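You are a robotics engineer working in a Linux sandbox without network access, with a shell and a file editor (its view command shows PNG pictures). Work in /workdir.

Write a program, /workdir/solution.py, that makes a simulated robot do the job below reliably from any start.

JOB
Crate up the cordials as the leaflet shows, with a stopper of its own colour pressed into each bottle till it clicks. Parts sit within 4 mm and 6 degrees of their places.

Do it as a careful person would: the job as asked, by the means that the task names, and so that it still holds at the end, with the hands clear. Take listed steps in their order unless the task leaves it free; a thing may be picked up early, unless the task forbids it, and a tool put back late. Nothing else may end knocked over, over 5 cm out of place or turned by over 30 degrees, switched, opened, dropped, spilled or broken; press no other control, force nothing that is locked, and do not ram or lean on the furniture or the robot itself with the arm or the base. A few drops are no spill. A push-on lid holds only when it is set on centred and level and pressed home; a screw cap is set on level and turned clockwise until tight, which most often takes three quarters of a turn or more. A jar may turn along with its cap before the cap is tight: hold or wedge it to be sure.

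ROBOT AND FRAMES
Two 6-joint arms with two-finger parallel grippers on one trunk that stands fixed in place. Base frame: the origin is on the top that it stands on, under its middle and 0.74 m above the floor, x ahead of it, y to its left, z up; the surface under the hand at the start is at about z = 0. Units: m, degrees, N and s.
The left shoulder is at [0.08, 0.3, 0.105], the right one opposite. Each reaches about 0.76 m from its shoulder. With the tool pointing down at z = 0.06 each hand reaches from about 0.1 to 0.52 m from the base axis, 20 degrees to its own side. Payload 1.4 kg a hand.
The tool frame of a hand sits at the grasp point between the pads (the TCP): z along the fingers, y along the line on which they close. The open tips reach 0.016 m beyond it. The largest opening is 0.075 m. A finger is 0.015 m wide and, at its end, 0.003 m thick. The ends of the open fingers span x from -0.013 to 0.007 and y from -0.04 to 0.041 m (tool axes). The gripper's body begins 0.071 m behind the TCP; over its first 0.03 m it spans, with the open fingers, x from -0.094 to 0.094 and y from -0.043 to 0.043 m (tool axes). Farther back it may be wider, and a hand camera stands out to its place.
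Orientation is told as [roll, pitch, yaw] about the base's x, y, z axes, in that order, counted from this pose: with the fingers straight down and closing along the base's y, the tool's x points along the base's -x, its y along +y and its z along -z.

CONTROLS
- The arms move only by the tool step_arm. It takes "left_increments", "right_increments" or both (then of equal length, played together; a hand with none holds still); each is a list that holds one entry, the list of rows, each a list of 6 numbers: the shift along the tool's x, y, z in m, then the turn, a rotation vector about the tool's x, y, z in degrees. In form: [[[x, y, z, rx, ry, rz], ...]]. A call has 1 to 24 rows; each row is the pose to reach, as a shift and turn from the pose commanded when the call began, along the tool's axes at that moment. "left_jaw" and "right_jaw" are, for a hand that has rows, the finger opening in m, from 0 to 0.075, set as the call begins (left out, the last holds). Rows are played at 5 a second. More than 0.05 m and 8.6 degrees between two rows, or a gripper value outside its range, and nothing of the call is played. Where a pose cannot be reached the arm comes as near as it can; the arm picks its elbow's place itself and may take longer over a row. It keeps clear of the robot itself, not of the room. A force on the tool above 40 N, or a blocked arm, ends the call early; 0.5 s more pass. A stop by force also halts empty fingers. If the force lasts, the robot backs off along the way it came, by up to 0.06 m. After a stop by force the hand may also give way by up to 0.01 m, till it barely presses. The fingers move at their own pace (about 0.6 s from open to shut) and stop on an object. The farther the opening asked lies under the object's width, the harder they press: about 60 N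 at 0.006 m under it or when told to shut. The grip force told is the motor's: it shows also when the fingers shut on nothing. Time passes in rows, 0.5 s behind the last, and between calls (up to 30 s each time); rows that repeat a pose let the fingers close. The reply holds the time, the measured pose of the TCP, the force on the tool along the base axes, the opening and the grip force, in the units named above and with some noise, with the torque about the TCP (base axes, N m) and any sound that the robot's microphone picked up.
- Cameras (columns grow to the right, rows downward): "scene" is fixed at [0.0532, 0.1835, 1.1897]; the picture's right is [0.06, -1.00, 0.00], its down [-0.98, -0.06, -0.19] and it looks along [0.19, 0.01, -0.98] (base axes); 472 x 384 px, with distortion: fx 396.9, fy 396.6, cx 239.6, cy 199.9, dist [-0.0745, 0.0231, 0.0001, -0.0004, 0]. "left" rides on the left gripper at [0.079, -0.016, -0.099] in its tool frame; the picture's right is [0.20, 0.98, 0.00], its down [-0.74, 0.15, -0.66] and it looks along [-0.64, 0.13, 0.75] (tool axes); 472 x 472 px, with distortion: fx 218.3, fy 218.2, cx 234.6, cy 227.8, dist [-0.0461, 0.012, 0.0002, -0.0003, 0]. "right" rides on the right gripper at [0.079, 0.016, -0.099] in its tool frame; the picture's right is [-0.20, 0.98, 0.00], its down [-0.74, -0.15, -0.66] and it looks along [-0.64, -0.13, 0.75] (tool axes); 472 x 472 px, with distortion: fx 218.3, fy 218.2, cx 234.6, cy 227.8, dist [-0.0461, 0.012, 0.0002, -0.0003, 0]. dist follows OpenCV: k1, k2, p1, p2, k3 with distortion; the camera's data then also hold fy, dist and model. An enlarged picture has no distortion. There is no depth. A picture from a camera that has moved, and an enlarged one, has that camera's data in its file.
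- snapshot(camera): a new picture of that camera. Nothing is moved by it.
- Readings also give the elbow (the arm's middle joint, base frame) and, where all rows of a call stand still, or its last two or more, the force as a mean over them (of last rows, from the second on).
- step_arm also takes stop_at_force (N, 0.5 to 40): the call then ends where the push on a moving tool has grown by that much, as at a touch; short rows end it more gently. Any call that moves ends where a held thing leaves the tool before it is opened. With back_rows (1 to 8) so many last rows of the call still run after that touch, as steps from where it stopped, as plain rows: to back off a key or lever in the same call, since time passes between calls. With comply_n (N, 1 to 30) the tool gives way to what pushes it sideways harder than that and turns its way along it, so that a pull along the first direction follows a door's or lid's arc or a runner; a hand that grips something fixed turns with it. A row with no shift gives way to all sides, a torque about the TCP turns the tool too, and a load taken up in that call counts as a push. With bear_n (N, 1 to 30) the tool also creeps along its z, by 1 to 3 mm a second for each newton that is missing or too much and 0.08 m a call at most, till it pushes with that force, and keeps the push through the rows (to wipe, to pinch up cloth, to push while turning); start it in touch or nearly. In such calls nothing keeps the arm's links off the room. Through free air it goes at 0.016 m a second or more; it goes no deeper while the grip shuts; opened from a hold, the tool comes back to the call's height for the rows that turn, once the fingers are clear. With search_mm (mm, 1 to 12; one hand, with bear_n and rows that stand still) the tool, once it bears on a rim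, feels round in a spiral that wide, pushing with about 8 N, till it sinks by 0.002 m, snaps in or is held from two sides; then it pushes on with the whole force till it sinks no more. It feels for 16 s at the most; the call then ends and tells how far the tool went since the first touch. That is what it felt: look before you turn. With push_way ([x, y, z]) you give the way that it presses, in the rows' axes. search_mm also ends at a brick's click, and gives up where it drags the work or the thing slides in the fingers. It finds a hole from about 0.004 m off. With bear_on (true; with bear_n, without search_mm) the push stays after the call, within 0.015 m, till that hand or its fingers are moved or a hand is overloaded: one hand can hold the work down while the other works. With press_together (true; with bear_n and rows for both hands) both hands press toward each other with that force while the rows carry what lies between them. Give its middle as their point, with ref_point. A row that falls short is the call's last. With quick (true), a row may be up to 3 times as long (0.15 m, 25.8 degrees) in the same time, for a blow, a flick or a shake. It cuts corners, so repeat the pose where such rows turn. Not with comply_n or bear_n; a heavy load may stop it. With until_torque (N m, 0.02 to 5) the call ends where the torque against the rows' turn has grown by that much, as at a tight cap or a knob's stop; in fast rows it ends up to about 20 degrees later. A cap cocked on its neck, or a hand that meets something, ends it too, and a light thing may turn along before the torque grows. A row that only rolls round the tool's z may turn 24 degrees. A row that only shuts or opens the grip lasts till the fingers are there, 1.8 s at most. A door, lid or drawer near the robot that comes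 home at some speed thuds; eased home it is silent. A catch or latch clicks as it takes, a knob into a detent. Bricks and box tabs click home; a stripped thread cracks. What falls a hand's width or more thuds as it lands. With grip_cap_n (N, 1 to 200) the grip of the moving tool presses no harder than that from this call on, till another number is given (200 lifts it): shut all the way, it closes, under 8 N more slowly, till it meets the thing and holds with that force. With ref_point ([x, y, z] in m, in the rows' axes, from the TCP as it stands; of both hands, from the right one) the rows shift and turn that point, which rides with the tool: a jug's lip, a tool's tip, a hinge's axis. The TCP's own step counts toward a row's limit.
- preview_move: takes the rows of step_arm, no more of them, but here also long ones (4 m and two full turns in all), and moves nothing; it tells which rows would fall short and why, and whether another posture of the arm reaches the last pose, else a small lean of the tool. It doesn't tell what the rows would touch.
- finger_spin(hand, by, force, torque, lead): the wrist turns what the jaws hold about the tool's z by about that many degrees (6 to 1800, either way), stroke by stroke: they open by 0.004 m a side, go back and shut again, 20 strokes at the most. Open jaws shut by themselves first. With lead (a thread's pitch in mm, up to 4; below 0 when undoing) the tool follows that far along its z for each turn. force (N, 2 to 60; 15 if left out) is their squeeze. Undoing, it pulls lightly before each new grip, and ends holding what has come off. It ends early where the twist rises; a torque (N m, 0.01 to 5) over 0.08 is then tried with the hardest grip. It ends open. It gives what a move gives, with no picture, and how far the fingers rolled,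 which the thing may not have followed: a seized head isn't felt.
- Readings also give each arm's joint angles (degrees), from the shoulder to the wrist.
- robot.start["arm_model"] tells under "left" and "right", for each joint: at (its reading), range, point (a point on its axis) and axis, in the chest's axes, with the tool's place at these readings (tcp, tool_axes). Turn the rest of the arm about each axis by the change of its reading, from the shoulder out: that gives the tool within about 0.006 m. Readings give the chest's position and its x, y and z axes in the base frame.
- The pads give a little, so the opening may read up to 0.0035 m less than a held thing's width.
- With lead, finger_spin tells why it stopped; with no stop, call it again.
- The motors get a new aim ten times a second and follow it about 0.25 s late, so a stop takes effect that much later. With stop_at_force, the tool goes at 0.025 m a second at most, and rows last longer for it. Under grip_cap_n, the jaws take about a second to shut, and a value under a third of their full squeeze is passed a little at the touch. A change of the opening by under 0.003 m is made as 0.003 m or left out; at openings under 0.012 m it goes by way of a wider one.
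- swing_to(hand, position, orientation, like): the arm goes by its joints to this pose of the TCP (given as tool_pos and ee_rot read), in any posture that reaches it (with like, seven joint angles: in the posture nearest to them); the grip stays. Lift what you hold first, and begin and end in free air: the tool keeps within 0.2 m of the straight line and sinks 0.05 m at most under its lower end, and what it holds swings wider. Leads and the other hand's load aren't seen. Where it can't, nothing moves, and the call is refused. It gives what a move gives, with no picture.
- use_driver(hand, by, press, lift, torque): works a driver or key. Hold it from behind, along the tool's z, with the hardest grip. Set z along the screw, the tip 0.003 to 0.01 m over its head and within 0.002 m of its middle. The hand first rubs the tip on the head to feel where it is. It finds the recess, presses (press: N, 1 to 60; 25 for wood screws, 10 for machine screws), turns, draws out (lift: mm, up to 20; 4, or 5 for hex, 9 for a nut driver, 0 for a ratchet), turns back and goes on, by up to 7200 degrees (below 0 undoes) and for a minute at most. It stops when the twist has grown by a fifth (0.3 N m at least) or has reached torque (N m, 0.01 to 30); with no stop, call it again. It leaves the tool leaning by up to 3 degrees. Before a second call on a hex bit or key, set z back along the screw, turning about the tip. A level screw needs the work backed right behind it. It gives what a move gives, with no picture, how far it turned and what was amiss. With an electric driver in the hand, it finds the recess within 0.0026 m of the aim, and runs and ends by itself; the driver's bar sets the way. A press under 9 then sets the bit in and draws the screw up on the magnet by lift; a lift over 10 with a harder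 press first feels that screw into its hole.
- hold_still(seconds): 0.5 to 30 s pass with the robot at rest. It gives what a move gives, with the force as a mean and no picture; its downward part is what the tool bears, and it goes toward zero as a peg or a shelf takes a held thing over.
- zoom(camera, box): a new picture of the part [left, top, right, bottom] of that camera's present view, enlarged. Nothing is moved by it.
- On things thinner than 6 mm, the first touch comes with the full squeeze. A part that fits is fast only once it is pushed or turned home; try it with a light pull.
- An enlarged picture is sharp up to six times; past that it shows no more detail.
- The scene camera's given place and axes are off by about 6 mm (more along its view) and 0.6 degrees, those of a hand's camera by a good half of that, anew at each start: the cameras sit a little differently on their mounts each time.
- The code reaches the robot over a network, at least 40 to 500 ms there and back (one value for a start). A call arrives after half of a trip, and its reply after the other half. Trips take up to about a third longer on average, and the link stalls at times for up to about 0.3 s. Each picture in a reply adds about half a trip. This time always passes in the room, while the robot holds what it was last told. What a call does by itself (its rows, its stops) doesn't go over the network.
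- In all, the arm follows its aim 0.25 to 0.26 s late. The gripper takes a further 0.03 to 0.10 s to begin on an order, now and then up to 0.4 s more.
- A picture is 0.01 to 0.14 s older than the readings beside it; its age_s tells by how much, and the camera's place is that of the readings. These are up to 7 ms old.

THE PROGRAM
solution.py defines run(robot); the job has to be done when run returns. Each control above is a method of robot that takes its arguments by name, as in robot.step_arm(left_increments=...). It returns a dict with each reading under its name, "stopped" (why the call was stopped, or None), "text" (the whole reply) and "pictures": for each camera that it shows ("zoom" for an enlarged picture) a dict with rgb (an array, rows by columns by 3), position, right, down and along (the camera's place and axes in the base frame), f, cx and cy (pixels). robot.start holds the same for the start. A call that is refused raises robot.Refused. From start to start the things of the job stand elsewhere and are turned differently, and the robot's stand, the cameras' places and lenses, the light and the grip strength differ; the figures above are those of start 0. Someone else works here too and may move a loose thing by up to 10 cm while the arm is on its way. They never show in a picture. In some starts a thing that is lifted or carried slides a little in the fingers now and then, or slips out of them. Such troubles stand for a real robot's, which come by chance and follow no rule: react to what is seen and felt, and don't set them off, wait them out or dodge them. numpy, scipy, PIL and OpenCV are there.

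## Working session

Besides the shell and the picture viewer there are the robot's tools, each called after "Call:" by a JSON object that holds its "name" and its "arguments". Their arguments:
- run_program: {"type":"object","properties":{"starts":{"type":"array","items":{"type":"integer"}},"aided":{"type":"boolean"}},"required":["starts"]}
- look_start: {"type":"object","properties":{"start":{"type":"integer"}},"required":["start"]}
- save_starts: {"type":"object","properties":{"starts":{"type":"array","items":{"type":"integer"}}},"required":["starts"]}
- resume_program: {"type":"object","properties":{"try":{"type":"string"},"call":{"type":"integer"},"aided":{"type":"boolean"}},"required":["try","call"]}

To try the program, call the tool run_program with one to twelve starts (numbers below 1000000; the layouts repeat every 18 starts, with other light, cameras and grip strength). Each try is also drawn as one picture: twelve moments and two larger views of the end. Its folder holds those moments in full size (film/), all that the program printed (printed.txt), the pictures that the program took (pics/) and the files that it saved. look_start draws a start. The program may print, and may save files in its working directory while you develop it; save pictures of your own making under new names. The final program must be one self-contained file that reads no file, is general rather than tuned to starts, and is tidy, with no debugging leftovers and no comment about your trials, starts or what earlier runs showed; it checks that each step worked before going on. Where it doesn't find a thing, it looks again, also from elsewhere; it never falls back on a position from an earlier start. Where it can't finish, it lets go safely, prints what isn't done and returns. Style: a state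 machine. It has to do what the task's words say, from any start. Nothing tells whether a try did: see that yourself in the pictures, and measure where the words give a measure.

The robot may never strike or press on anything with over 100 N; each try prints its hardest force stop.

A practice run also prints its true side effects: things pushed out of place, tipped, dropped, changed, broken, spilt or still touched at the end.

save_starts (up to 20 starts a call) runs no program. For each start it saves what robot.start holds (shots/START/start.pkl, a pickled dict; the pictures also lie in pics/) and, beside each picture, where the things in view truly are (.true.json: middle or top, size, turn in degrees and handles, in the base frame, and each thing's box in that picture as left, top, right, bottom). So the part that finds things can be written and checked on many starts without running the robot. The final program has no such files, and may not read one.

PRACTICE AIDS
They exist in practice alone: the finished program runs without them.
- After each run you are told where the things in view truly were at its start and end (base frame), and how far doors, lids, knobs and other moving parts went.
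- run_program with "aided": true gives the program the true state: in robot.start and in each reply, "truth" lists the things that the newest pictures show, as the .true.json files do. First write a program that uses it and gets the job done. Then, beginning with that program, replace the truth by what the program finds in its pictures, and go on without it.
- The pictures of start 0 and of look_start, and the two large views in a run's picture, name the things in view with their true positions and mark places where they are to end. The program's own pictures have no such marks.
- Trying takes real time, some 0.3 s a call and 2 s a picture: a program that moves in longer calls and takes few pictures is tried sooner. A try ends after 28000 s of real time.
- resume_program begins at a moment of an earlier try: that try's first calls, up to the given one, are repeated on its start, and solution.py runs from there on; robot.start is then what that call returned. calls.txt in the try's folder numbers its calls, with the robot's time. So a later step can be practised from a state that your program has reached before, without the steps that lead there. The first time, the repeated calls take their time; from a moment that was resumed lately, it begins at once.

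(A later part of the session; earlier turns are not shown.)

Call:
{"name": "run_program", "arguments": {"starts": [19,20,21,22,23,24,25,26,30,32,33,35], "aided": true}}

```text
start 19: the program ran to its end; ended at 153 s after 89 calls; force stops 0; side effects: none; picture: runs/016_start19/film.png
truly, at the start (base frame, m): cordial crate middle [0.56, 0.034, 0.037], turned -166.0 degrees; long divider middle [0.406, 0.42, 0.055], turned -65.0 degrees; short divider middle [0.316, 0.378, 0.055], turned -65.0 degrees; short divider middle [0.361, 0.399, 0.055], turned -65.0 degrees; plum cordial bottle middle [0.263, -0.191, 0.083], turned -106.0 degrees; apple cordial bottle middle [0.568, -0.125, 0.083], turned 112.0 degrees; rhubarb cordial bottle middle [0.362, -0.265, 0.083], turned -24.0 degrees; rhubarb cordial bottle middle [0.373, 0.035, 0.083], turned -49.0 degrees; apple cordial bottle middle [0.131, -0.028, 0.083], turned -126.0 degrees; plum cordial bottle middle [0.481, -0.148, 0.083], turned 63.0 degrees; purple stopper middle [0.16, -0.277, 0.015], turned 21.0 degrees; yellow stopper middle [0.346, 0.221, 0.015], turned -139.0 degrees; pink stopper middle [0.129, 0.055, 0.015], turned 87.0 degrees; pink stopper middle [0.346, -0.083, 0.015], turned -52.0 degrees; yellow stopper middle [0.343, 0.165, 0.015], turned -177.0 degrees; purple stopper middle [0.391, 0.157, 0.015], turned 84.0 degrees
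truly, at the end (base frame, m): cordial crate middle [0.56, 0.034, 0.037], turned -166.0 degrees; long divider middle [0.406, 0.42, 0.055], turned -65.0 degrees; short divider middle [0.316, 0.378, 0.055], turned -65.0 degrees; short divider middle [0.361, 0.399, 0.055], turned -65.0 degrees; plum cordial bottle middle [0.263, -0.191, 0.083], turned -106.0 degrees; apple cordial bottle middle [0.568, -0.125, 0.083], turned 112.0 degrees; rhubarb cordial bottle middle [0.362, -0.265, 0.083], turned -24.0 degrees; rhubarb cordial bottle middle [0.373, 0.035, 0.083], turned -49.0 degrees; apple cordial bottle middle [0.131, -0.028, 0.083], turned -126.0 degrees; plum cordial bottle middle [0.481, -0.148, 0.083], turned 63.0 degrees; purple stopper middle [0.16, -0.277, 0.015], turned 21.0 degrees; yellow stopper middle [0.346, 0.221, 0.015], turned -139.0 degrees; pink stopper middle [0.129, 0.055, 0.015], turned 87.0 degrees; pink stopper middle [0.346, -0.083, 0.015], turned -52.0 degrees; yellow stopper middle [0.343, 0.165, 0.015], turned -177.0 degrees; purple stopper middle [0.391, 0.157, 0.015], turned 84.0 degrees
pictures 57 time 152.3 rss 284
calls 90 cpu 21

start 20: the program ran to its end; ended at 158 s after 69 calls; force stops 0; side effects: none; picture: runs/016_start20/film.png
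truly, at the start (base frame, m): cordial crate middle [0.388, -0.073, 0.037], turned 99.0 degrees; long divider middle [0.439, 0.304, 0.055], turned -70.0 degrees; short divider middle [0.345, 0.269, 0.055], turned -70.0 degrees; short divider middle [0.392, 0.287, 0.055], turned -70.0 degrees; plum cordial bottle middle [0.346, -0.46, 0.083], turned 76.0 degrees; apple cordial bottle middle [0.576, -0.144, 0.083], turned -29.0 degrees; rhubarb cordial bottle middle [0.351, -0.255, 0.083], turned -6.0 degrees; rhubarb cordial bottle middle [0.25, -0.198, 0.026], turned 115.0 degrees; apple cordial bottle middle [0.448, -0.276, 0.083], turned -99.0 degrees; plum cordial bottle middle [0.141, -0.114, 0.083], turned 48.0 degrees; purple stopper middle [0.447, 0.088, 0.015], turned -89.0 degrees; yellow stopper middle [0.38, 0.087, 0.015], turned -172.0 degrees; pink stopper middle [0.57, 0.044, 0.015], turned 38.0 degrees; pink stopper middle [0.325, 0.082, 0.015], turned 136.0 degrees; yellow stopper middle [0.185, -0.017, 0.015], turned 134.0 degrees; purple stopper middle [0.13, 0.105, 0.015], turned 98.0 degrees
truly, at the end (base frame, m): cordial crate middle [0.388, -0.073, 0.037], turned 99.0 degrees; long divider middle [0.439, 0.304, 0.055], turned -70.0 degrees; short divider middle [0.345, 0.269, 0.055], turned -70.0 degrees; short divider middle [0.392, 0.287, 0.055], turned -70.0 degrees; plum cordial bottle middle [0.346, -0.46, 0.083], turned 76.0 degrees; apple cordial bottle middle [0.576, -0.144, 0.083], turned -29.0 degrees; rhubarb cordial bottle middle [0.351, -0.255, 0.083], turned -6.0 degrees; rhubarb cordial bottle middle [0.25, -0.198, 0.026], turned 115.0 degrees; apple cordial bottle middle [0.448, -0.276, 0.083], turned -99.0 degrees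; plum cordial bottle middle [0.141, -0.114, 0.083], turned 48.0 degrees; purple stopper middle [0.447, 0.088, 0.015], turned -89.0 degrees; yellow stopper middle [0.38, 0.087, 0.015], turned -172.0 degrees; pink stopper middle [0.57, 0.044, 0.015], turned 38.0 degrees; pink stopper middle [0.325, 0.082, 0.015], turned 136.0 degrees; yellow stopper middle [0.185, -0.017, 0.015], turned 134.0 degrees; purple stopper middle [0.13, 0.105, 0.015], turned 98.0 degrees
pictures 36 time 150.9 rss 240
calls 70 cpu 18

start 21: the program ran to its end; ended at 122 s after 61 calls; force stops 0; side effects: none; picture: runs/016_start21/film.png
truly, at the start (base frame, m): cordial crate middle [0.401, 0.018, 0.037], turned -92.0 degrees; long divider middle [0.379, 0.263, 0.055], turned -99.0 degrees; short divider middle [0.28, 0.278, 0.055], turned -99.0 degrees; short divider middle [0.329, 0.271, 0.055], turned -99.0 degrees; plum cordial bottle middle [0.246, -0.396, 0.083], turned 153.0 degrees; apple cordial bottle middle [0.548, -0.347, 0.083], turned -73.0 degrees; rhubarb cordial bottle middle [0.334, -0.351, 0.083], turned -154.0 degrees; rhubarb cordial bottle middle [0.561, -0.081, 0.083], turned -121.0 degrees; apple cordial bottle middle [0.111, -0.151, 0.083], turned 9.0 degrees; plum cordial bottle middle [0.621, -0.218, 0.083], turned 95.0 degrees; purple stopper middle [0.186, 0.221, 0.015], turned -78.0 degrees; yellow stopper middle [0.203, 0.017, 0.015], turned 98.0 degrees; pink stopper middle [0.424, -0.195, 0.015], turned -91.0 degrees; pink stopper middle [0.331, -0.257, 0.015], turned 17.0 degrees; yellow stopper middle [0.151, 0.053, 0.015], turned -19.0 degrees; purple stopper middle [0.459, 0.205, 0.015], turned 99.0 degrees
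truly, at the end (base frame, m): cordial crate middle [0.401, 0.018, 0.037], turned -92.0 degrees; long divider middle [0.379, 0.263, 0.055], turned -99.0 degrees; short divider middle [0.28, 0.278, 0.055], turned -99.0 degrees; short divider middle [0.329, 0.271, 0.055], turned -99.0 degrees; plum cordial bottle middle [0.246, -0.396, 0.083], turned 153.0 degrees; apple cordial bottle middle [0.548, -0.347, 0.083], turned -73.0 degrees; rhubarb cordial bottle middle [0.334, -0.351, 0.083], turned -154.0 degrees; rhubarb cordial bottle middle [0.561, -0.081, 0.083], turned -121.0 degrees; apple cordial bottle middle [0.111, -0.151, 0.083], turned 9.0 degrees; plum cordial bottle middle [0.621, -0.218, 0.083], turned 95.0 degrees; purple stopper middle [0.186, 0.221, 0.015], turned -78.0 degrees; yellow stopper middle [0.203, 0.017, 0.015], turned 98.0 degrees; pink stopper middle [0.424, -0.195, 0.015], turned -91.0 degrees; pink stopper middle [0.331, -0.257, 0.015], turned 17.0 degrees; yellow stopper middle [0.151, 0.053, 0.015], turned -19.0 degrees; purple stopper middle [0.459, 0.205, 0.015], turned 99.0 degrees
pictures 34 time 114.9 rss 235
calls 62 cpu 14

start 22: the program ran to its end; ended at 111 s after 62 calls; force stops 0; side effects: none; picture: runs/016_start22/film.png
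truly, at the start (base frame, m): cordial crate middle [0.396, -0.118, 0.037], turned -123.0 degrees; long divider middle [0.496, 0.119, 0.055], turned -89.0 degrees; short divider middle [0.396, 0.117, 0.055], turned -89.0 degrees; short divider middle [0.446, 0.118, 0.055], turned -89.0 degrees; plum cordial bottle middle [0.224, -0.504, 0.083], turned -7.0 degrees; apple cordial bottle middle [0.396, -0.408, 0.083], turned -171.0 degrees; rhubarb cordial bottle middle [0.538, -0.524, 0.083], turned -10.0 degrees; rhubarb cordial bottle middle [0.544, -0.403, 0.083], turned 116.0 degrees; apple cordial bottle middle [0.232, -0.422, 0.083], turned -37.0 degrees; plum cordial bottle middle [0.341, -0.327, 0.083], turned 18.0 degrees; yellow stopper middle [0.196, 0.044, 0.015], turned 91.0 degrees; pink stopper middle [0.164, -0.007, 0.015], turned 46.0 degrees; pink stopper middle [0.517, -0.325, 0.015], turned -89.0 degrees; yellow stopper middle [0.146, -0.236, 0.015], turned -139.0 degrees; purple stopper middle [0.539, -0.175, 0.015], turned 21.0 degrees; divider rack middle [0.446, 0.118, 0.013], turned -89.0 degrees
truly, at the end (base frame, m): cordial crate middle [0.396, -0.118, 0.037], turned -123.0 degrees; long divider middle [0.496, 0.119, 0.055], turned -89.0 degrees; short divider middle [0.396, 0.117, 0.055], turned -89.0 degrees; short divider middle [0.446, 0.118, 0.055], turned -89.0 degrees; plum cordial bottle middle [0.224, -0.504, 0.083], turned -7.0 degrees; apple cordial bottle middle [0.396, -0.408, 0.083], turned -171.0 degrees; rhubarb cordial bottle middle [0.538, -0.524, 0.083], turned -10.0 degrees; rhubarb cordial bottle middle [0.544, -0.403, 0.083], turned 116.0 degrees; apple cordial bottle middle [0.232, -0.422, 0.083], turned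 -37.0 degrees; plum cordial bottle middle [0.341, -0.327, 0.083], turned 18.0 degrees; purple stopper middle [0.285, 0.116, 0.015], turned -33.0 degrees; yellow stopper middle [0.196, 0.044, 0.015], turned 91.0 degrees; pink stopper middle [0.164, -0.007, 0.015], turned 46.0 degrees; pink stopper middle [0.517, -0.325, 0.015], turned -89.0 degrees; yellow stopper middle [0.146, -0.236, 0.015], turned -139.0 degrees; purple stopper middle [0.539, -0.175, 0.015], turned 21.0 degrees
pictures 37 time 105.9 rss 242
calls 63 cpu 13

start 23: the program ran to its end; ended at 147 s after 65 calls; force stops 0; side effects: none; picture: runs/016_start23/film.png
truly, at the start (base frame, m): cordial crate middle [0.417, 0.127, 0.037], turned 164.0 degrees; long divider middle [0.47, 0.355, 0.055], turned -112.0 degrees; short divider middle [0.378, 0.393, 0.055], turned -112.0 degrees; short divider middle [0.424, 0.374, 0.055], turned -112.0 degrees; plum cordial bottle middle [0.473, -0.308, 0.083], turned -156.0 degrees; apple cordial bottle middle [0.388, -0.205, 0.083], turned -22.0 degrees; rhubarb cordial bottle middle [0.64, 0.094, 0.083], turned -67.0 degrees; rhubarb cordial bottle middle [0.146, -0.051, 0.083], turned -148.0 degrees; apple cordial bottle middle [0.433, -0.121, 0.083], turned 167.0 degrees; plum cordial bottle middle [0.281, -0.131, 0.083], turned -23.0 degrees; purple stopper middle [0.243, -0.294, 0.015], turned -167.0 degrees; pink stopper middle [0.192, 0.155, 0.013], turned -66.0 degrees; pink stopper middle [0.565, -0.132, 0.015], turned 78.0 degrees; yellow stopper middle [0.265, 0.385, 0.015], turned 14.0 degrees; purple stopper middle [0.341, -0.058, 0.015], turned -147.0 degrees; divider rack middle [0.424, 0.374, 0.013], turned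 -112.0 degrees
truly, at the end (base frame, m): cordial crate middle [0.417, 0.127, 0.037], turned 164.0 degrees; long divider middle [0.47, 0.355, 0.055], turned -112.0 degrees; short divider middle [0.378, 0.393, 0.055], turned -112.0 degrees; short divider middle [0.424, 0.374, 0.055], turned -112.0 degrees; plum cordial bottle middle [0.473, -0.308, 0.083], turned -156.0 degrees; apple cordial bottle middle [0.388, -0.205, 0.083], turned -22.0 degrees; rhubarb cordial bottle middle [0.64, 0.094, 0.083], turned -67.0 degrees; rhubarb cordial bottle middle [0.146, -0.051, 0.083], turned -148.0 degrees; apple cordial bottle middle [0.433, -0.121, 0.083], turned 167.0 degrees; plum cordial bottle middle [0.281, -0.131, 0.083], turned -23.0 degrees; purple stopper middle [0.243, -0.294, 0.015], turned -167.0 degrees; yellow stopper middle [0.155, 0.341, 0.015], turned 54.0 degrees; pink stopper middle [0.192, 0.155, 0.013], turned -66.0 degrees; pink stopper middle [0.565, -0.132, 0.015], turned 78.0 degrees; yellow stopper middle [0.265, 0.385, 0.015], turned 14.0 degrees; purple stopper middle [0.341, -0.058, 0.015], turned -147.0 degrees
pictures 36 time 134.9 rss 220
calls 66 cpu 14

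start 24: the program ran to its end; ended at 119 s after 62 calls; force stops 0; side effects: none; picture: runs/016_start24/film.png
truly, at the start (base frame, m): cordial crate middle [0.403, 0.201, 0.037], turned -89.0 degrees; long divider middle [0.4, 0.508, 0.055], turned -91.0 degrees; short divider middle [0.3, 0.51, 0.055], turned -91.0 degrees; short divider middle [0.35, 0.509, 0.055], turned -91.0 degrees; plum cordial bottle middle [0.311, -0.142, 0.083], turned -58.0 degrees; apple cordial bottle middle [0.249, 0.0, 0.083], turned 150.0 degrees; rhubarb cordial bottle middle [0.336, 0.035, 0.083], turned -151.0 degrees; rhubarb cordial bottle middle [0.119, 0.121, 0.083], turned -158.0 degrees; apple cordial bottle middle [0.162, -0.056, 0.083], turned -118.0 degrees; plum cordial bottle middle [0.524, 0.151, 0.083], turned 148.0 degrees; purple stopper middle [0.166, 0.207, 0.015], turned 52.0 degrees; yellow stopper middle [0.609, 0.238, 0.015], turned 146.0 degrees; pink stopper middle [0.296, 0.109, 0.015], turned 154.0 degrees; pink stopper middle [0.471, 0.057, 0.015], turned 138.0 degrees; yellow stopper middle [0.192, 0.113, 0.015], turned -78.0 degrees; purple stopper middle [0.398, 0.375, 0.015], turned 164.0 degrees
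truly, at the end (base frame, m): cordial crate middle [0.403, 0.201, 0.037], turned -89.0 degrees; long divider middle [0.4, 0.508, 0.055], turned -91.0 degrees; short divider middle [0.3, 0.51, 0.055], turned -91.0 degrees; short divider middle [0.35, 0.509, 0.055], turned -91.0 degrees; plum cordial bottle middle [0.311, -0.142, 0.083], turned -58.0 degrees; apple cordial bottle middle [0.249, 0.0, 0.083], turned 150.0 degrees; rhubarb cordial bottle middle [0.336, 0.035, 0.083], turned -151.0 degrees; rhubarb cordial bottle middle [0.119, 0.121, 0.083], turned -158.0 degrees; apple cordial bottle middle [0.162, -0.056, 0.083], turned -118.0 degrees; plum cordial bottle middle [0.524, 0.151, 0.083], turned 148.0 degrees; purple stopper middle [0.166, 0.207, 0.015], turned 52.0 degrees; yellow stopper middle [0.609, 0.238, 0.015], turned 146.0 degrees; pink stopper middle [0.296, 0.109, 0.015], turned 154.0 degrees; pink stopper middle [0.471, 0.057, 0.015], turned 138.0 degrees; yellow stopper middle [0.192, 0.113, 0.015], turned -78.0 degrees; stopper block middle [0.245, 0.2, 0.009], turned -90.0 degrees
pictures 37 time 111.8 rss 235
calls 63 cpu 13

start 25: the program ran to its end; ended at 141 s after 73 calls; force stops 0; side effects: none; picture: runs/016_start25/film.png
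truly, at the start (base frame, m): cordial crate middle [0.404, 0.23, 0.037], turned -82.0 degrees; long divider middle [0.444, 0.498, 0.055], turned -72.0 degrees; short divider middle [0.349, 0.466, 0.055], turned -72.0 degrees; short divider middle [0.397, 0.482, 0.055], turned -72.0 degrees; plum cordial bottle middle [0.233, -0.008, 0.083], turned 68.0 degrees; apple cordial bottle middle [0.379, -0.222, 0.083], turned 143.0 degrees; rhubarb cordial bottle middle [0.238, -0.188, 0.083], turned 157.0 degrees; rhubarb cordial bottle middle [0.648, 0.084, 0.083], turned -101.0 degrees; apple cordial bottle middle [0.106, -0.063, 0.083], turned 142.0 degrees; plum cordial bottle middle [0.361, -0.024, 0.083], turned 83.0 degrees; purple stopper middle [0.179, 0.312, 0.015], turned -121.0 degrees; yellow stopper middle [0.345, 0.052, 0.015], turned -94.0 degrees; pink stopper middle [0.17, 0.077, 0.015], turned -168.0 degrees; pink stopper middle [0.294, 0.166, 0.013], turned -83.0 degrees; yellow stopper middle [0.556, 0.066, 0.015], turned 112.0 degrees; purple stopper middle [0.554, 0.136, 0.015], turned -116.0 degrees
truly, at the end (base frame, m): cordial crate middle [0.404, 0.23, 0.037], turned -82.0 degrees; long divider middle [0.444, 0.498, 0.055], turned -72.0 degrees; short divider middle [0.349, 0.466, 0.055], turned -72.0 degrees; short divider middle [0.397, 0.482, 0.055], turned -72.0 degrees; plum cordial bottle middle [0.233, -0.008, 0.083], turned 68.0 degrees; apple cordial bottle middle [0.379, -0.222, 0.083], turned 143.0 degrees; rhubarb cordial bottle middle [0.238, -0.188, 0.083], turned 157.0 degrees; rhubarb cordial bottle middle [0.648, 0.084, 0.083], turned -101.0 degrees; apple cordial bottle middle [0.106, -0.063, 0.083], turned 142.0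 degrees; plum cordial bottle middle [0.361, -0.024, 0.083], turned 83.0 degrees; purple stopper middle [0.179, 0.312, 0.015], turned -121.0 degrees; yellow stopper middle [0.345, 0.052, 0.015], turned -94.0 degrees; pink stopper middle [0.17, 0.077, 0.015], turned -168.0 degrees; pink stopper middle [0.294, 0.166, 0.013], turned -83.0 degrees; yellow stopper middle [0.556, 0.066, 0.015], turned 112.0 degrees; purple stopper middle [0.554, 0.136, 0.015], turned -116.0 degrees
pictures 48 time 127.5 rss 247
calls 74 cpu 17

start 26: the program ran to its end; ended at 118 s after 60 calls; force stops 0; side effects: none; picture: runs/016_start26/film.png
truly, at the start (base frame, m): cordial crate middle [0.417, -0.04, 0.037], turned -9.0 degrees; long divider middle [0.259, 0.196, 0.055], turned -29.0 degrees; short divider middle [0.211, 0.108, 0.055], turned -29.0 degrees; short divider middle [0.235, 0.152, 0.055], turned -29.0 degrees; plum cordial bottle middle [0.688, -0.363, 0.083], turned 151.0 degrees; apple cordial bottle middle [0.751, -0.147, 0.083], turned -147.0 degrees; rhubarb cordial bottle middle [0.329, -0.441, 0.083], turned 147.0 degrees; rhubarb cordial bottle middle [0.532, -0.182, 0.083], turned -38.0 degrees; apple cordial bottle middle [0.514, -0.324, 0.083], turned 99.0 degrees; plum cordial bottle middle [0.435, -0.473, 0.083], turned 157.0 degrees; purple stopper middle [0.461, -0.218, 0.015], turned 114.0 degrees; yellow stopper middle [0.202, -0.021, 0.015], turned -39.0 degrees; pink stopper middle [0.334, -0.304, 0.015], turned 130.0 degrees; pink stopper middle [0.586, 0.023, 0.015], turned 50.0 degrees; yellow stopper middle [0.114, -0.095, 0.015], turned -4.0 degrees; purple stopper middle [0.159, 0.025, 0.015], turned 16.0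 degrees
truly, at the end (base frame, m): cordial crate middle [0.417, -0.04, 0.037], turned -9.0 degrees; long divider middle [0.259, 0.196, 0.055], turned -29.0 degrees; short divider middle [0.211, 0.108, 0.055], turned -29.0 degrees; short divider middle [0.235, 0.152, 0.055], turned -29.0 degrees; plum cordial bottle middle [0.688, -0.363, 0.083], turned 151.0 degrees; apple cordial bottle middle [0.751, -0.147, 0.083], turned -147.0 degrees; rhubarb cordial bottle middle [0.329, -0.441, 0.083], turned 147.0 degrees; rhubarb cordial bottle middle [0.532, -0.182, 0.083], turned -38.0 degrees; apple cordial bottle middle [0.514, -0.324, 0.083], turned 99.0 degrees; plum cordial bottle middle [0.435, -0.473, 0.083], turned 157.0 degrees; purple stopper middle [0.461, -0.218, 0.015], turned 114.0 degrees; yellow stopper middle [0.202, -0.021, 0.015], turned -39.0 degrees; pink stopper middle [0.334, -0.304, 0.015], turned 130.0 degrees; pink stopper middle [0.586, 0.023, 0.015], turned 50.0 degrees; yellow stopper middle [0.114, -0.095, 0.015], turned -4.0 degrees; purple stopper middle [0.159, 0.025, 0.015], turned 16.0 degrees
pictures 35 time 108.4 rss 238
calls 61 cpu 14

start 30: the program ran to its end; ended at 208 s after 111 calls; force stops 0; side effects: none; picture: runs/016_start30/film.png
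truly, at the start (base frame, m): cordial crate middle [0.377, -0.225, 0.037], turned -87.0 degrees; long divider middle [0.354, 0.048, 0.055], turned -125.0 degrees; short divider middle [0.272, 0.105, 0.055], turned -125.0 degrees; short divider middle [0.313, 0.076, 0.055], turned -125.0 degrees; plum cordial bottle middle [0.144, -0.552, 0.083], turned 117.0 degrees; apple cordial bottle middle [0.478, -0.523, 0.083], turned -128.0 degrees; rhubarb cordial bottle middle [0.369, -0.527, 0.083], turned 140.0 degrees; rhubarb cordial bottle middle [0.522, -0.408, 0.083], turned 143.0 degrees; apple cordial bottle middle [0.322, -0.405, 0.083], turned -10.0 degrees; plum cordial bottle middle [0.531, -0.231, 0.083], turned 128.0 degrees; purple stopper middle [0.251, -0.441, 0.015], turned 114.0 degrees; yellow stopper middle [0.503, -0.317, 0.015], turned 138.0 degrees; pink stopper middle [0.188, -0.157, 0.015], turned 124.0 degrees; pink stopper middle [0.375, -0.628, 0.015], turned -93.0 degrees; yellow stopper middle [0.148, -0.47, 0.015], turned 63.0 degrees; purple stopper middle [0.285, -0.178, 0.013], turned 30.0 degrees
truly, at the end (base frame, m): cordial crate middle [0.377, -0.225, 0.037], turned -87.0 degrees; long divider middle [0.354, 0.048, 0.055], turned -125.0 degrees; short divider middle [0.272, 0.105, 0.055], turned -125.0 degrees; short divider middle [0.313, 0.076, 0.055], turned -125.0 degrees; plum cordial bottle middle [0.144, -0.551, 0.083], turned 117.0 degrees; apple cordial bottle middle [0.478, -0.523, 0.083], turned -128.0 degrees; rhubarb cordial bottle middle [0.369, -0.527, 0.083], turned 140.0 degrees; rhubarb cordial bottle middle [0.522, -0.408, 0.083], turned 143.0 degrees; apple cordial bottle middle [0.322, -0.405, 0.083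], turned -10.0 degrees; plum cordial bottle middle [0.531, -0.231, 0.083], turned 128.0 degrees; purple stopper middle [0.251, -0.441, 0.015], turned 114.0 degrees; yellow stopper middle [0.503, -0.317, 0.015], turned 138.0 degrees; pink stopper middle [0.188, -0.157, 0.015], turned 124.0 degrees; pink stopper middle [0.375, -0.628, 0.015], turned -93.0 degrees; yellow stopper middle [0.148, -0.47, 0.015], turned 63.0 degrees; purple stopper middle [0.285, -0.178, 0.013], turned 30.0 degrees
pictures 70 time 206.3 rss 245
calls 112 cpu 21

start 32: the program ran to its end; ended at 179 s after 101 calls; force stops 0; side effects: none; picture: runs/016_start32/film.png
truly, at the start (base frame, m): cordial crate middle [0.405, 0.014, 0.037], turned -92.0 degrees; long divider middle [0.44, 0.246, 0.055], turned -89.0 degrees; short divider middle [0.34, 0.245, 0.055], turned -89.0 degrees; short divider middle [0.389, 0.246, 0.055], turned -89.0 degrees; plum cordial bottle middle [0.177, -0.204, 0.083], turned -68.0 degrees; apple cordial bottle middle [0.375, -0.356, 0.083], turned 107.0 degrees; rhubarb cordial bottle middle [0.338, -0.185, 0.083], turned -89.0 degrees; apple cordial bottle middle [0.142, -0.092, 0.083], turned -77.0 degrees; plum cordial bottle middle [0.552, -0.075, 0.083], turned 117.0 degrees; purple stopper middle [0.155, 0.086, 0.015], turned -143.0 degrees; yellow stopper middle [0.547, 0.023, 0.015], turned 52.0 degrees; pink stopper middle [0.23, 0.248, 0.015], turned -120.0 degrees; pink stopper middle [0.549, -0.168, 0.015], turned 145.0 degrees; yellow stopper middle [0.294, 0.067, 0.015], turned 106.0 degrees; purple stopper middle [0.277, 0.152, 0.013], turned 87.0 degrees; divider rack middle [0.39, 0.246, 0.013], turned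 -89.0 degrees
truly, at the end (base frame, m): cordial crate middle [0.405, 0.014, 0.037], turned -92.0 degrees; long divider middle [0.44, 0.246, 0.055], turned -89.0 degrees; short divider middle [0.34, 0.245, 0.055], turned -89.0 degrees; short divider middle [0.387, 0.246, 0.055], turned -89.0 degrees; plum cordial bottle middle [0.177, -0.204, 0.083], turned -68.0 degrees; apple cordial bottle middle [0.375, -0.356, 0.083], turned 107.0 degrees; rhubarb cordial bottle middle [0.338, -0.185, 0.083], turned -89.0 degrees; rhubarb cordial bottle middle [0.24, -0.395, 0.083], turned 51.0 degrees; apple cordial bottle middle [0.142, -0.092, 0.083], turned -77.0 degrees; plum cordial bottle middle [0.552, -0.075, 0.083], turned 117.0 degrees; purple stopper middle [0.155, 0.086, 0.015], turned -143.0 degrees; yellow stopper middle [0.547, 0.023, 0.015], turned 52.0 degrees; pink stopper middle [0.23, 0.248, 0.015], turned -120.0 degrees; pink stopper middle [0.549, -0.168, 0.015], turned 145.0 degrees; yellow stopper middle [0.294, 0.067, 0.015], turned 106.0 degrees; purple stopper middle [0.277, 0.152, 0.013], turned 87.0 degrees
pictures 63 time 178.7 rss 242
calls 102 cpu 19

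start 33: the program ran to its end; ended at 114 s after 61 calls; force stops 0; side effects: none; picture: runs/016_start33/film.png
truly, at the start (base frame, m): cordial crate middle [0.359, -0.06, 0.037], turned -82.0 degrees; long divider middle [0.373, 0.167, 0.055], turned -93.0 degrees; short divider middle [0.273, 0.173, 0.055], turned -93.0 degrees; short divider middle [0.323, 0.17, 0.055], turned -93.0 degrees; plum cordial bottle middle [0.171, -0.433, 0.083], turned 121.0 degrees; apple cordial bottle middle [0.513, -0.332, 0.083], turned -147.0 degrees; rhubarb cordial bottle middle [0.463, -0.231, 0.083], turned 102.0 degrees; rhubarb cordial bottle middle [0.292, -0.49, 0.083], turned 29.0 degrees; apple cordial bottle middle [0.354, -0.293, 0.083], turned -166.0 degrees; plum cordial bottle middle [0.518, -0.147, 0.083], turned 113.0 degrees; purple stopper middle [0.535, -0.243, 0.015], turned 35.0 degrees; yellow stopper middle [0.439, 0.126, 0.015], turned 170.0 degrees; pink stopper middle [0.102, 0.054, 0.015], turned 142.0 degrees; pink stopper middle [0.245, -0.074, 0.015], turned 80.0 degrees; yellow stopper middle [0.262, -0.301, 0.015], turned 19.0 degrees; purple stopper middle [0.445, 0.076, 0.015], turned -92.0 degrees
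truly, at the end (base frame, m): cordial crate middle [0.359, -0.06, 0.037], turned -82.0 degrees; long divider middle [0.373, 0.167, 0.055], turned -93.0 degrees; short divider middle [0.273, 0.173, 0.055], turned -93.0 degrees; short divider middle [0.323, 0.17, 0.055], turned -93.0 degrees; plum cordial bottle middle [0.171, -0.433, 0.083], turned 121.0 degrees; apple cordial bottle middle [0.513, -0.332, 0.083], turned -147.0 degrees; rhubarb cordial bottle middle [0.463, -0.231, 0.083], turned 102.0 degrees; rhubarb cordial bottle middle [0.292, -0.49, 0.083], turned 29.0 degrees; apple cordial bottle middle [0.354, -0.293, 0.083], turned -166.0 degrees; plum cordial bottle middle [0.518, -0.147, 0.083], turned 113.0 degrees; purple stopper middle [0.535, -0.243, 0.015], turned 35.0 degrees; yellow stopper middle [0.439, 0.126, 0.015], turned 170.0 degrees; pink stopper middle [0.102, 0.054, 0.015], turned 142.0 degrees; pink stopper middle [0.245, -0.074, 0.015], turned 80.0 degrees; yellow stopper middle [0.262, -0.301, 0.015], turned 19.0 degrees; purple stopper middle [0.445, 0.076, 0.015], turned -92.0 degrees
pictures 37 time 108.0 rss 255
calls 62 cpu 14

start 35: the program ran to its end; ended at 119 s after 65 calls; force stops 0; side effects: none; picture: runs/016_start35/film.png
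truly, at the start (base frame, m): cordial crate middle [0.567, -0.205, 0.037], turned -59.0 degrees; long divider middle [0.351, 0.169, 0.055], turned -121.0 degrees; short divider middle [0.266, 0.221, 0.055], turned -121.0 degrees; short divider middle [0.308, 0.195, 0.055], turned -121.0 degrees; plum cordial bottle middle [0.178, -0.484, 0.083], turned 178.0 degrees; apple cordial bottle middle [0.439, -0.427, 0.083], turned -68.0 degrees; rhubarb cordial bottle middle [0.202, -0.411, 0.083], turned -9.0 degrees; rhubarb cordial bottle middle [0.319, -0.097, 0.083], turned 49.0 degrees; apple cordial bottle middle [0.34, -0.452, 0.083], turned 116.0 degrees; plum cordial bottle middle [0.165, -0.22, 0.083], turned 111.0 degrees; purple stopper middle [0.38, -0.261, 0.015], turned 145.0 degrees; yellow stopper middle [0.157, -0.043, 0.015], turned 24.0 degrees; pink stopper middle [0.405, -0.074, 0.015], turned 74.0 degrees; pink stopper middle [0.351, -0.353, 0.015], turned -63.0 degrees; yellow stopper middle [0.202, 0.026, 0.013], turned -72.0 degrees; purple stopper middle [0.407, -0.158, 0.015], turned 171.0 degrees
truly, at the end (base frame, m): cordial crate middle [0.567, -0.205, 0.037], turned -59.0 degrees; long divider middle [0.351, 0.169, 0.055], turned -121.0 degrees; short divider middle [0.266, 0.221, 0.055], turned -121.0 degrees; short divider middle [0.308, 0.195, 0.055], turned -121.0 degrees; plum cordial bottle middle [0.178, -0.484, 0.083], turned 178.0 degrees; apple cordial bottle middle [0.439, -0.427, 0.083], turned -68.0 degrees; rhubarb cordial bottle middle [0.202, -0.411, 0.083], turned -9.0 degrees; rhubarb cordial bottle middle [0.319, -0.097, 0.083], turned 49.0 degrees; apple cordial bottle middle [0.34, -0.452, 0.083], turned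 116.0 degrees; plum cordial bottle middle [0.165, -0.22, 0.083], turned 111.0 degrees; purple stopper middle [0.38, -0.261, 0.015], turned 145.0 degrees; yellow stopper middle [0.157, -0.043, 0.015], turned 24.0 degrees; pink stopper middle [0.405, -0.074, 0.015], turned 74.0 degrees; pink stopper middle [0.351, -0.353, 0.015], turned -63.0 degrees; yellow stopper middle [0.202, 0.026, 0.013], turned -72.0 degrees; purple stopper middle [0.407, -0.158, 0.015], turned 171.0 degrees
pictures 38 time 111.9 rss 241
calls 66 cpu 14
```

```bash
cd /workdir; wc -l src/*.py; ls runs | tail -15; for d in runs/016_start*; do echo "== $d"; grep -E "LOST|NEG|BETTER|FOUND|TROUBLE|TRUTH NEW" $d/log.txt | cut -c1-5,12-130 | sed 's/  */ /g' | head -40 | wc -l; done
```

```text
   188 src/belief.py
   134 src/geom.py
   395 src/job.py
   116 src/kin.py
    33 src/kin0.py
    17 src/lab.py
   282 src/look.py
   158 src/plan.py
   195 src/rig.py
   282 src/shapes.py
   137 src/space.py
   324 src/survey.py
   201 src/vision.py
  2462 total
013_start6
014_start11
015_start11
016_start19
016_start20
016_start21
016_start22
016_start23
016_start24
016_start25
016_start26
016_start30
016_start32
016_start33
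016_start35
== runs/016_start19
22
== runs/016_start20
17
== runs/016_start21
17
== runs/016_start22
20
== runs/016_start23
17
== runs/016_start24
19
== runs/016_start25
33
== runs/016_start26
17
== runs/016_start30
40
== runs/016_start32
40
== runs/016_start33
24
== runs/016_start35
19
```

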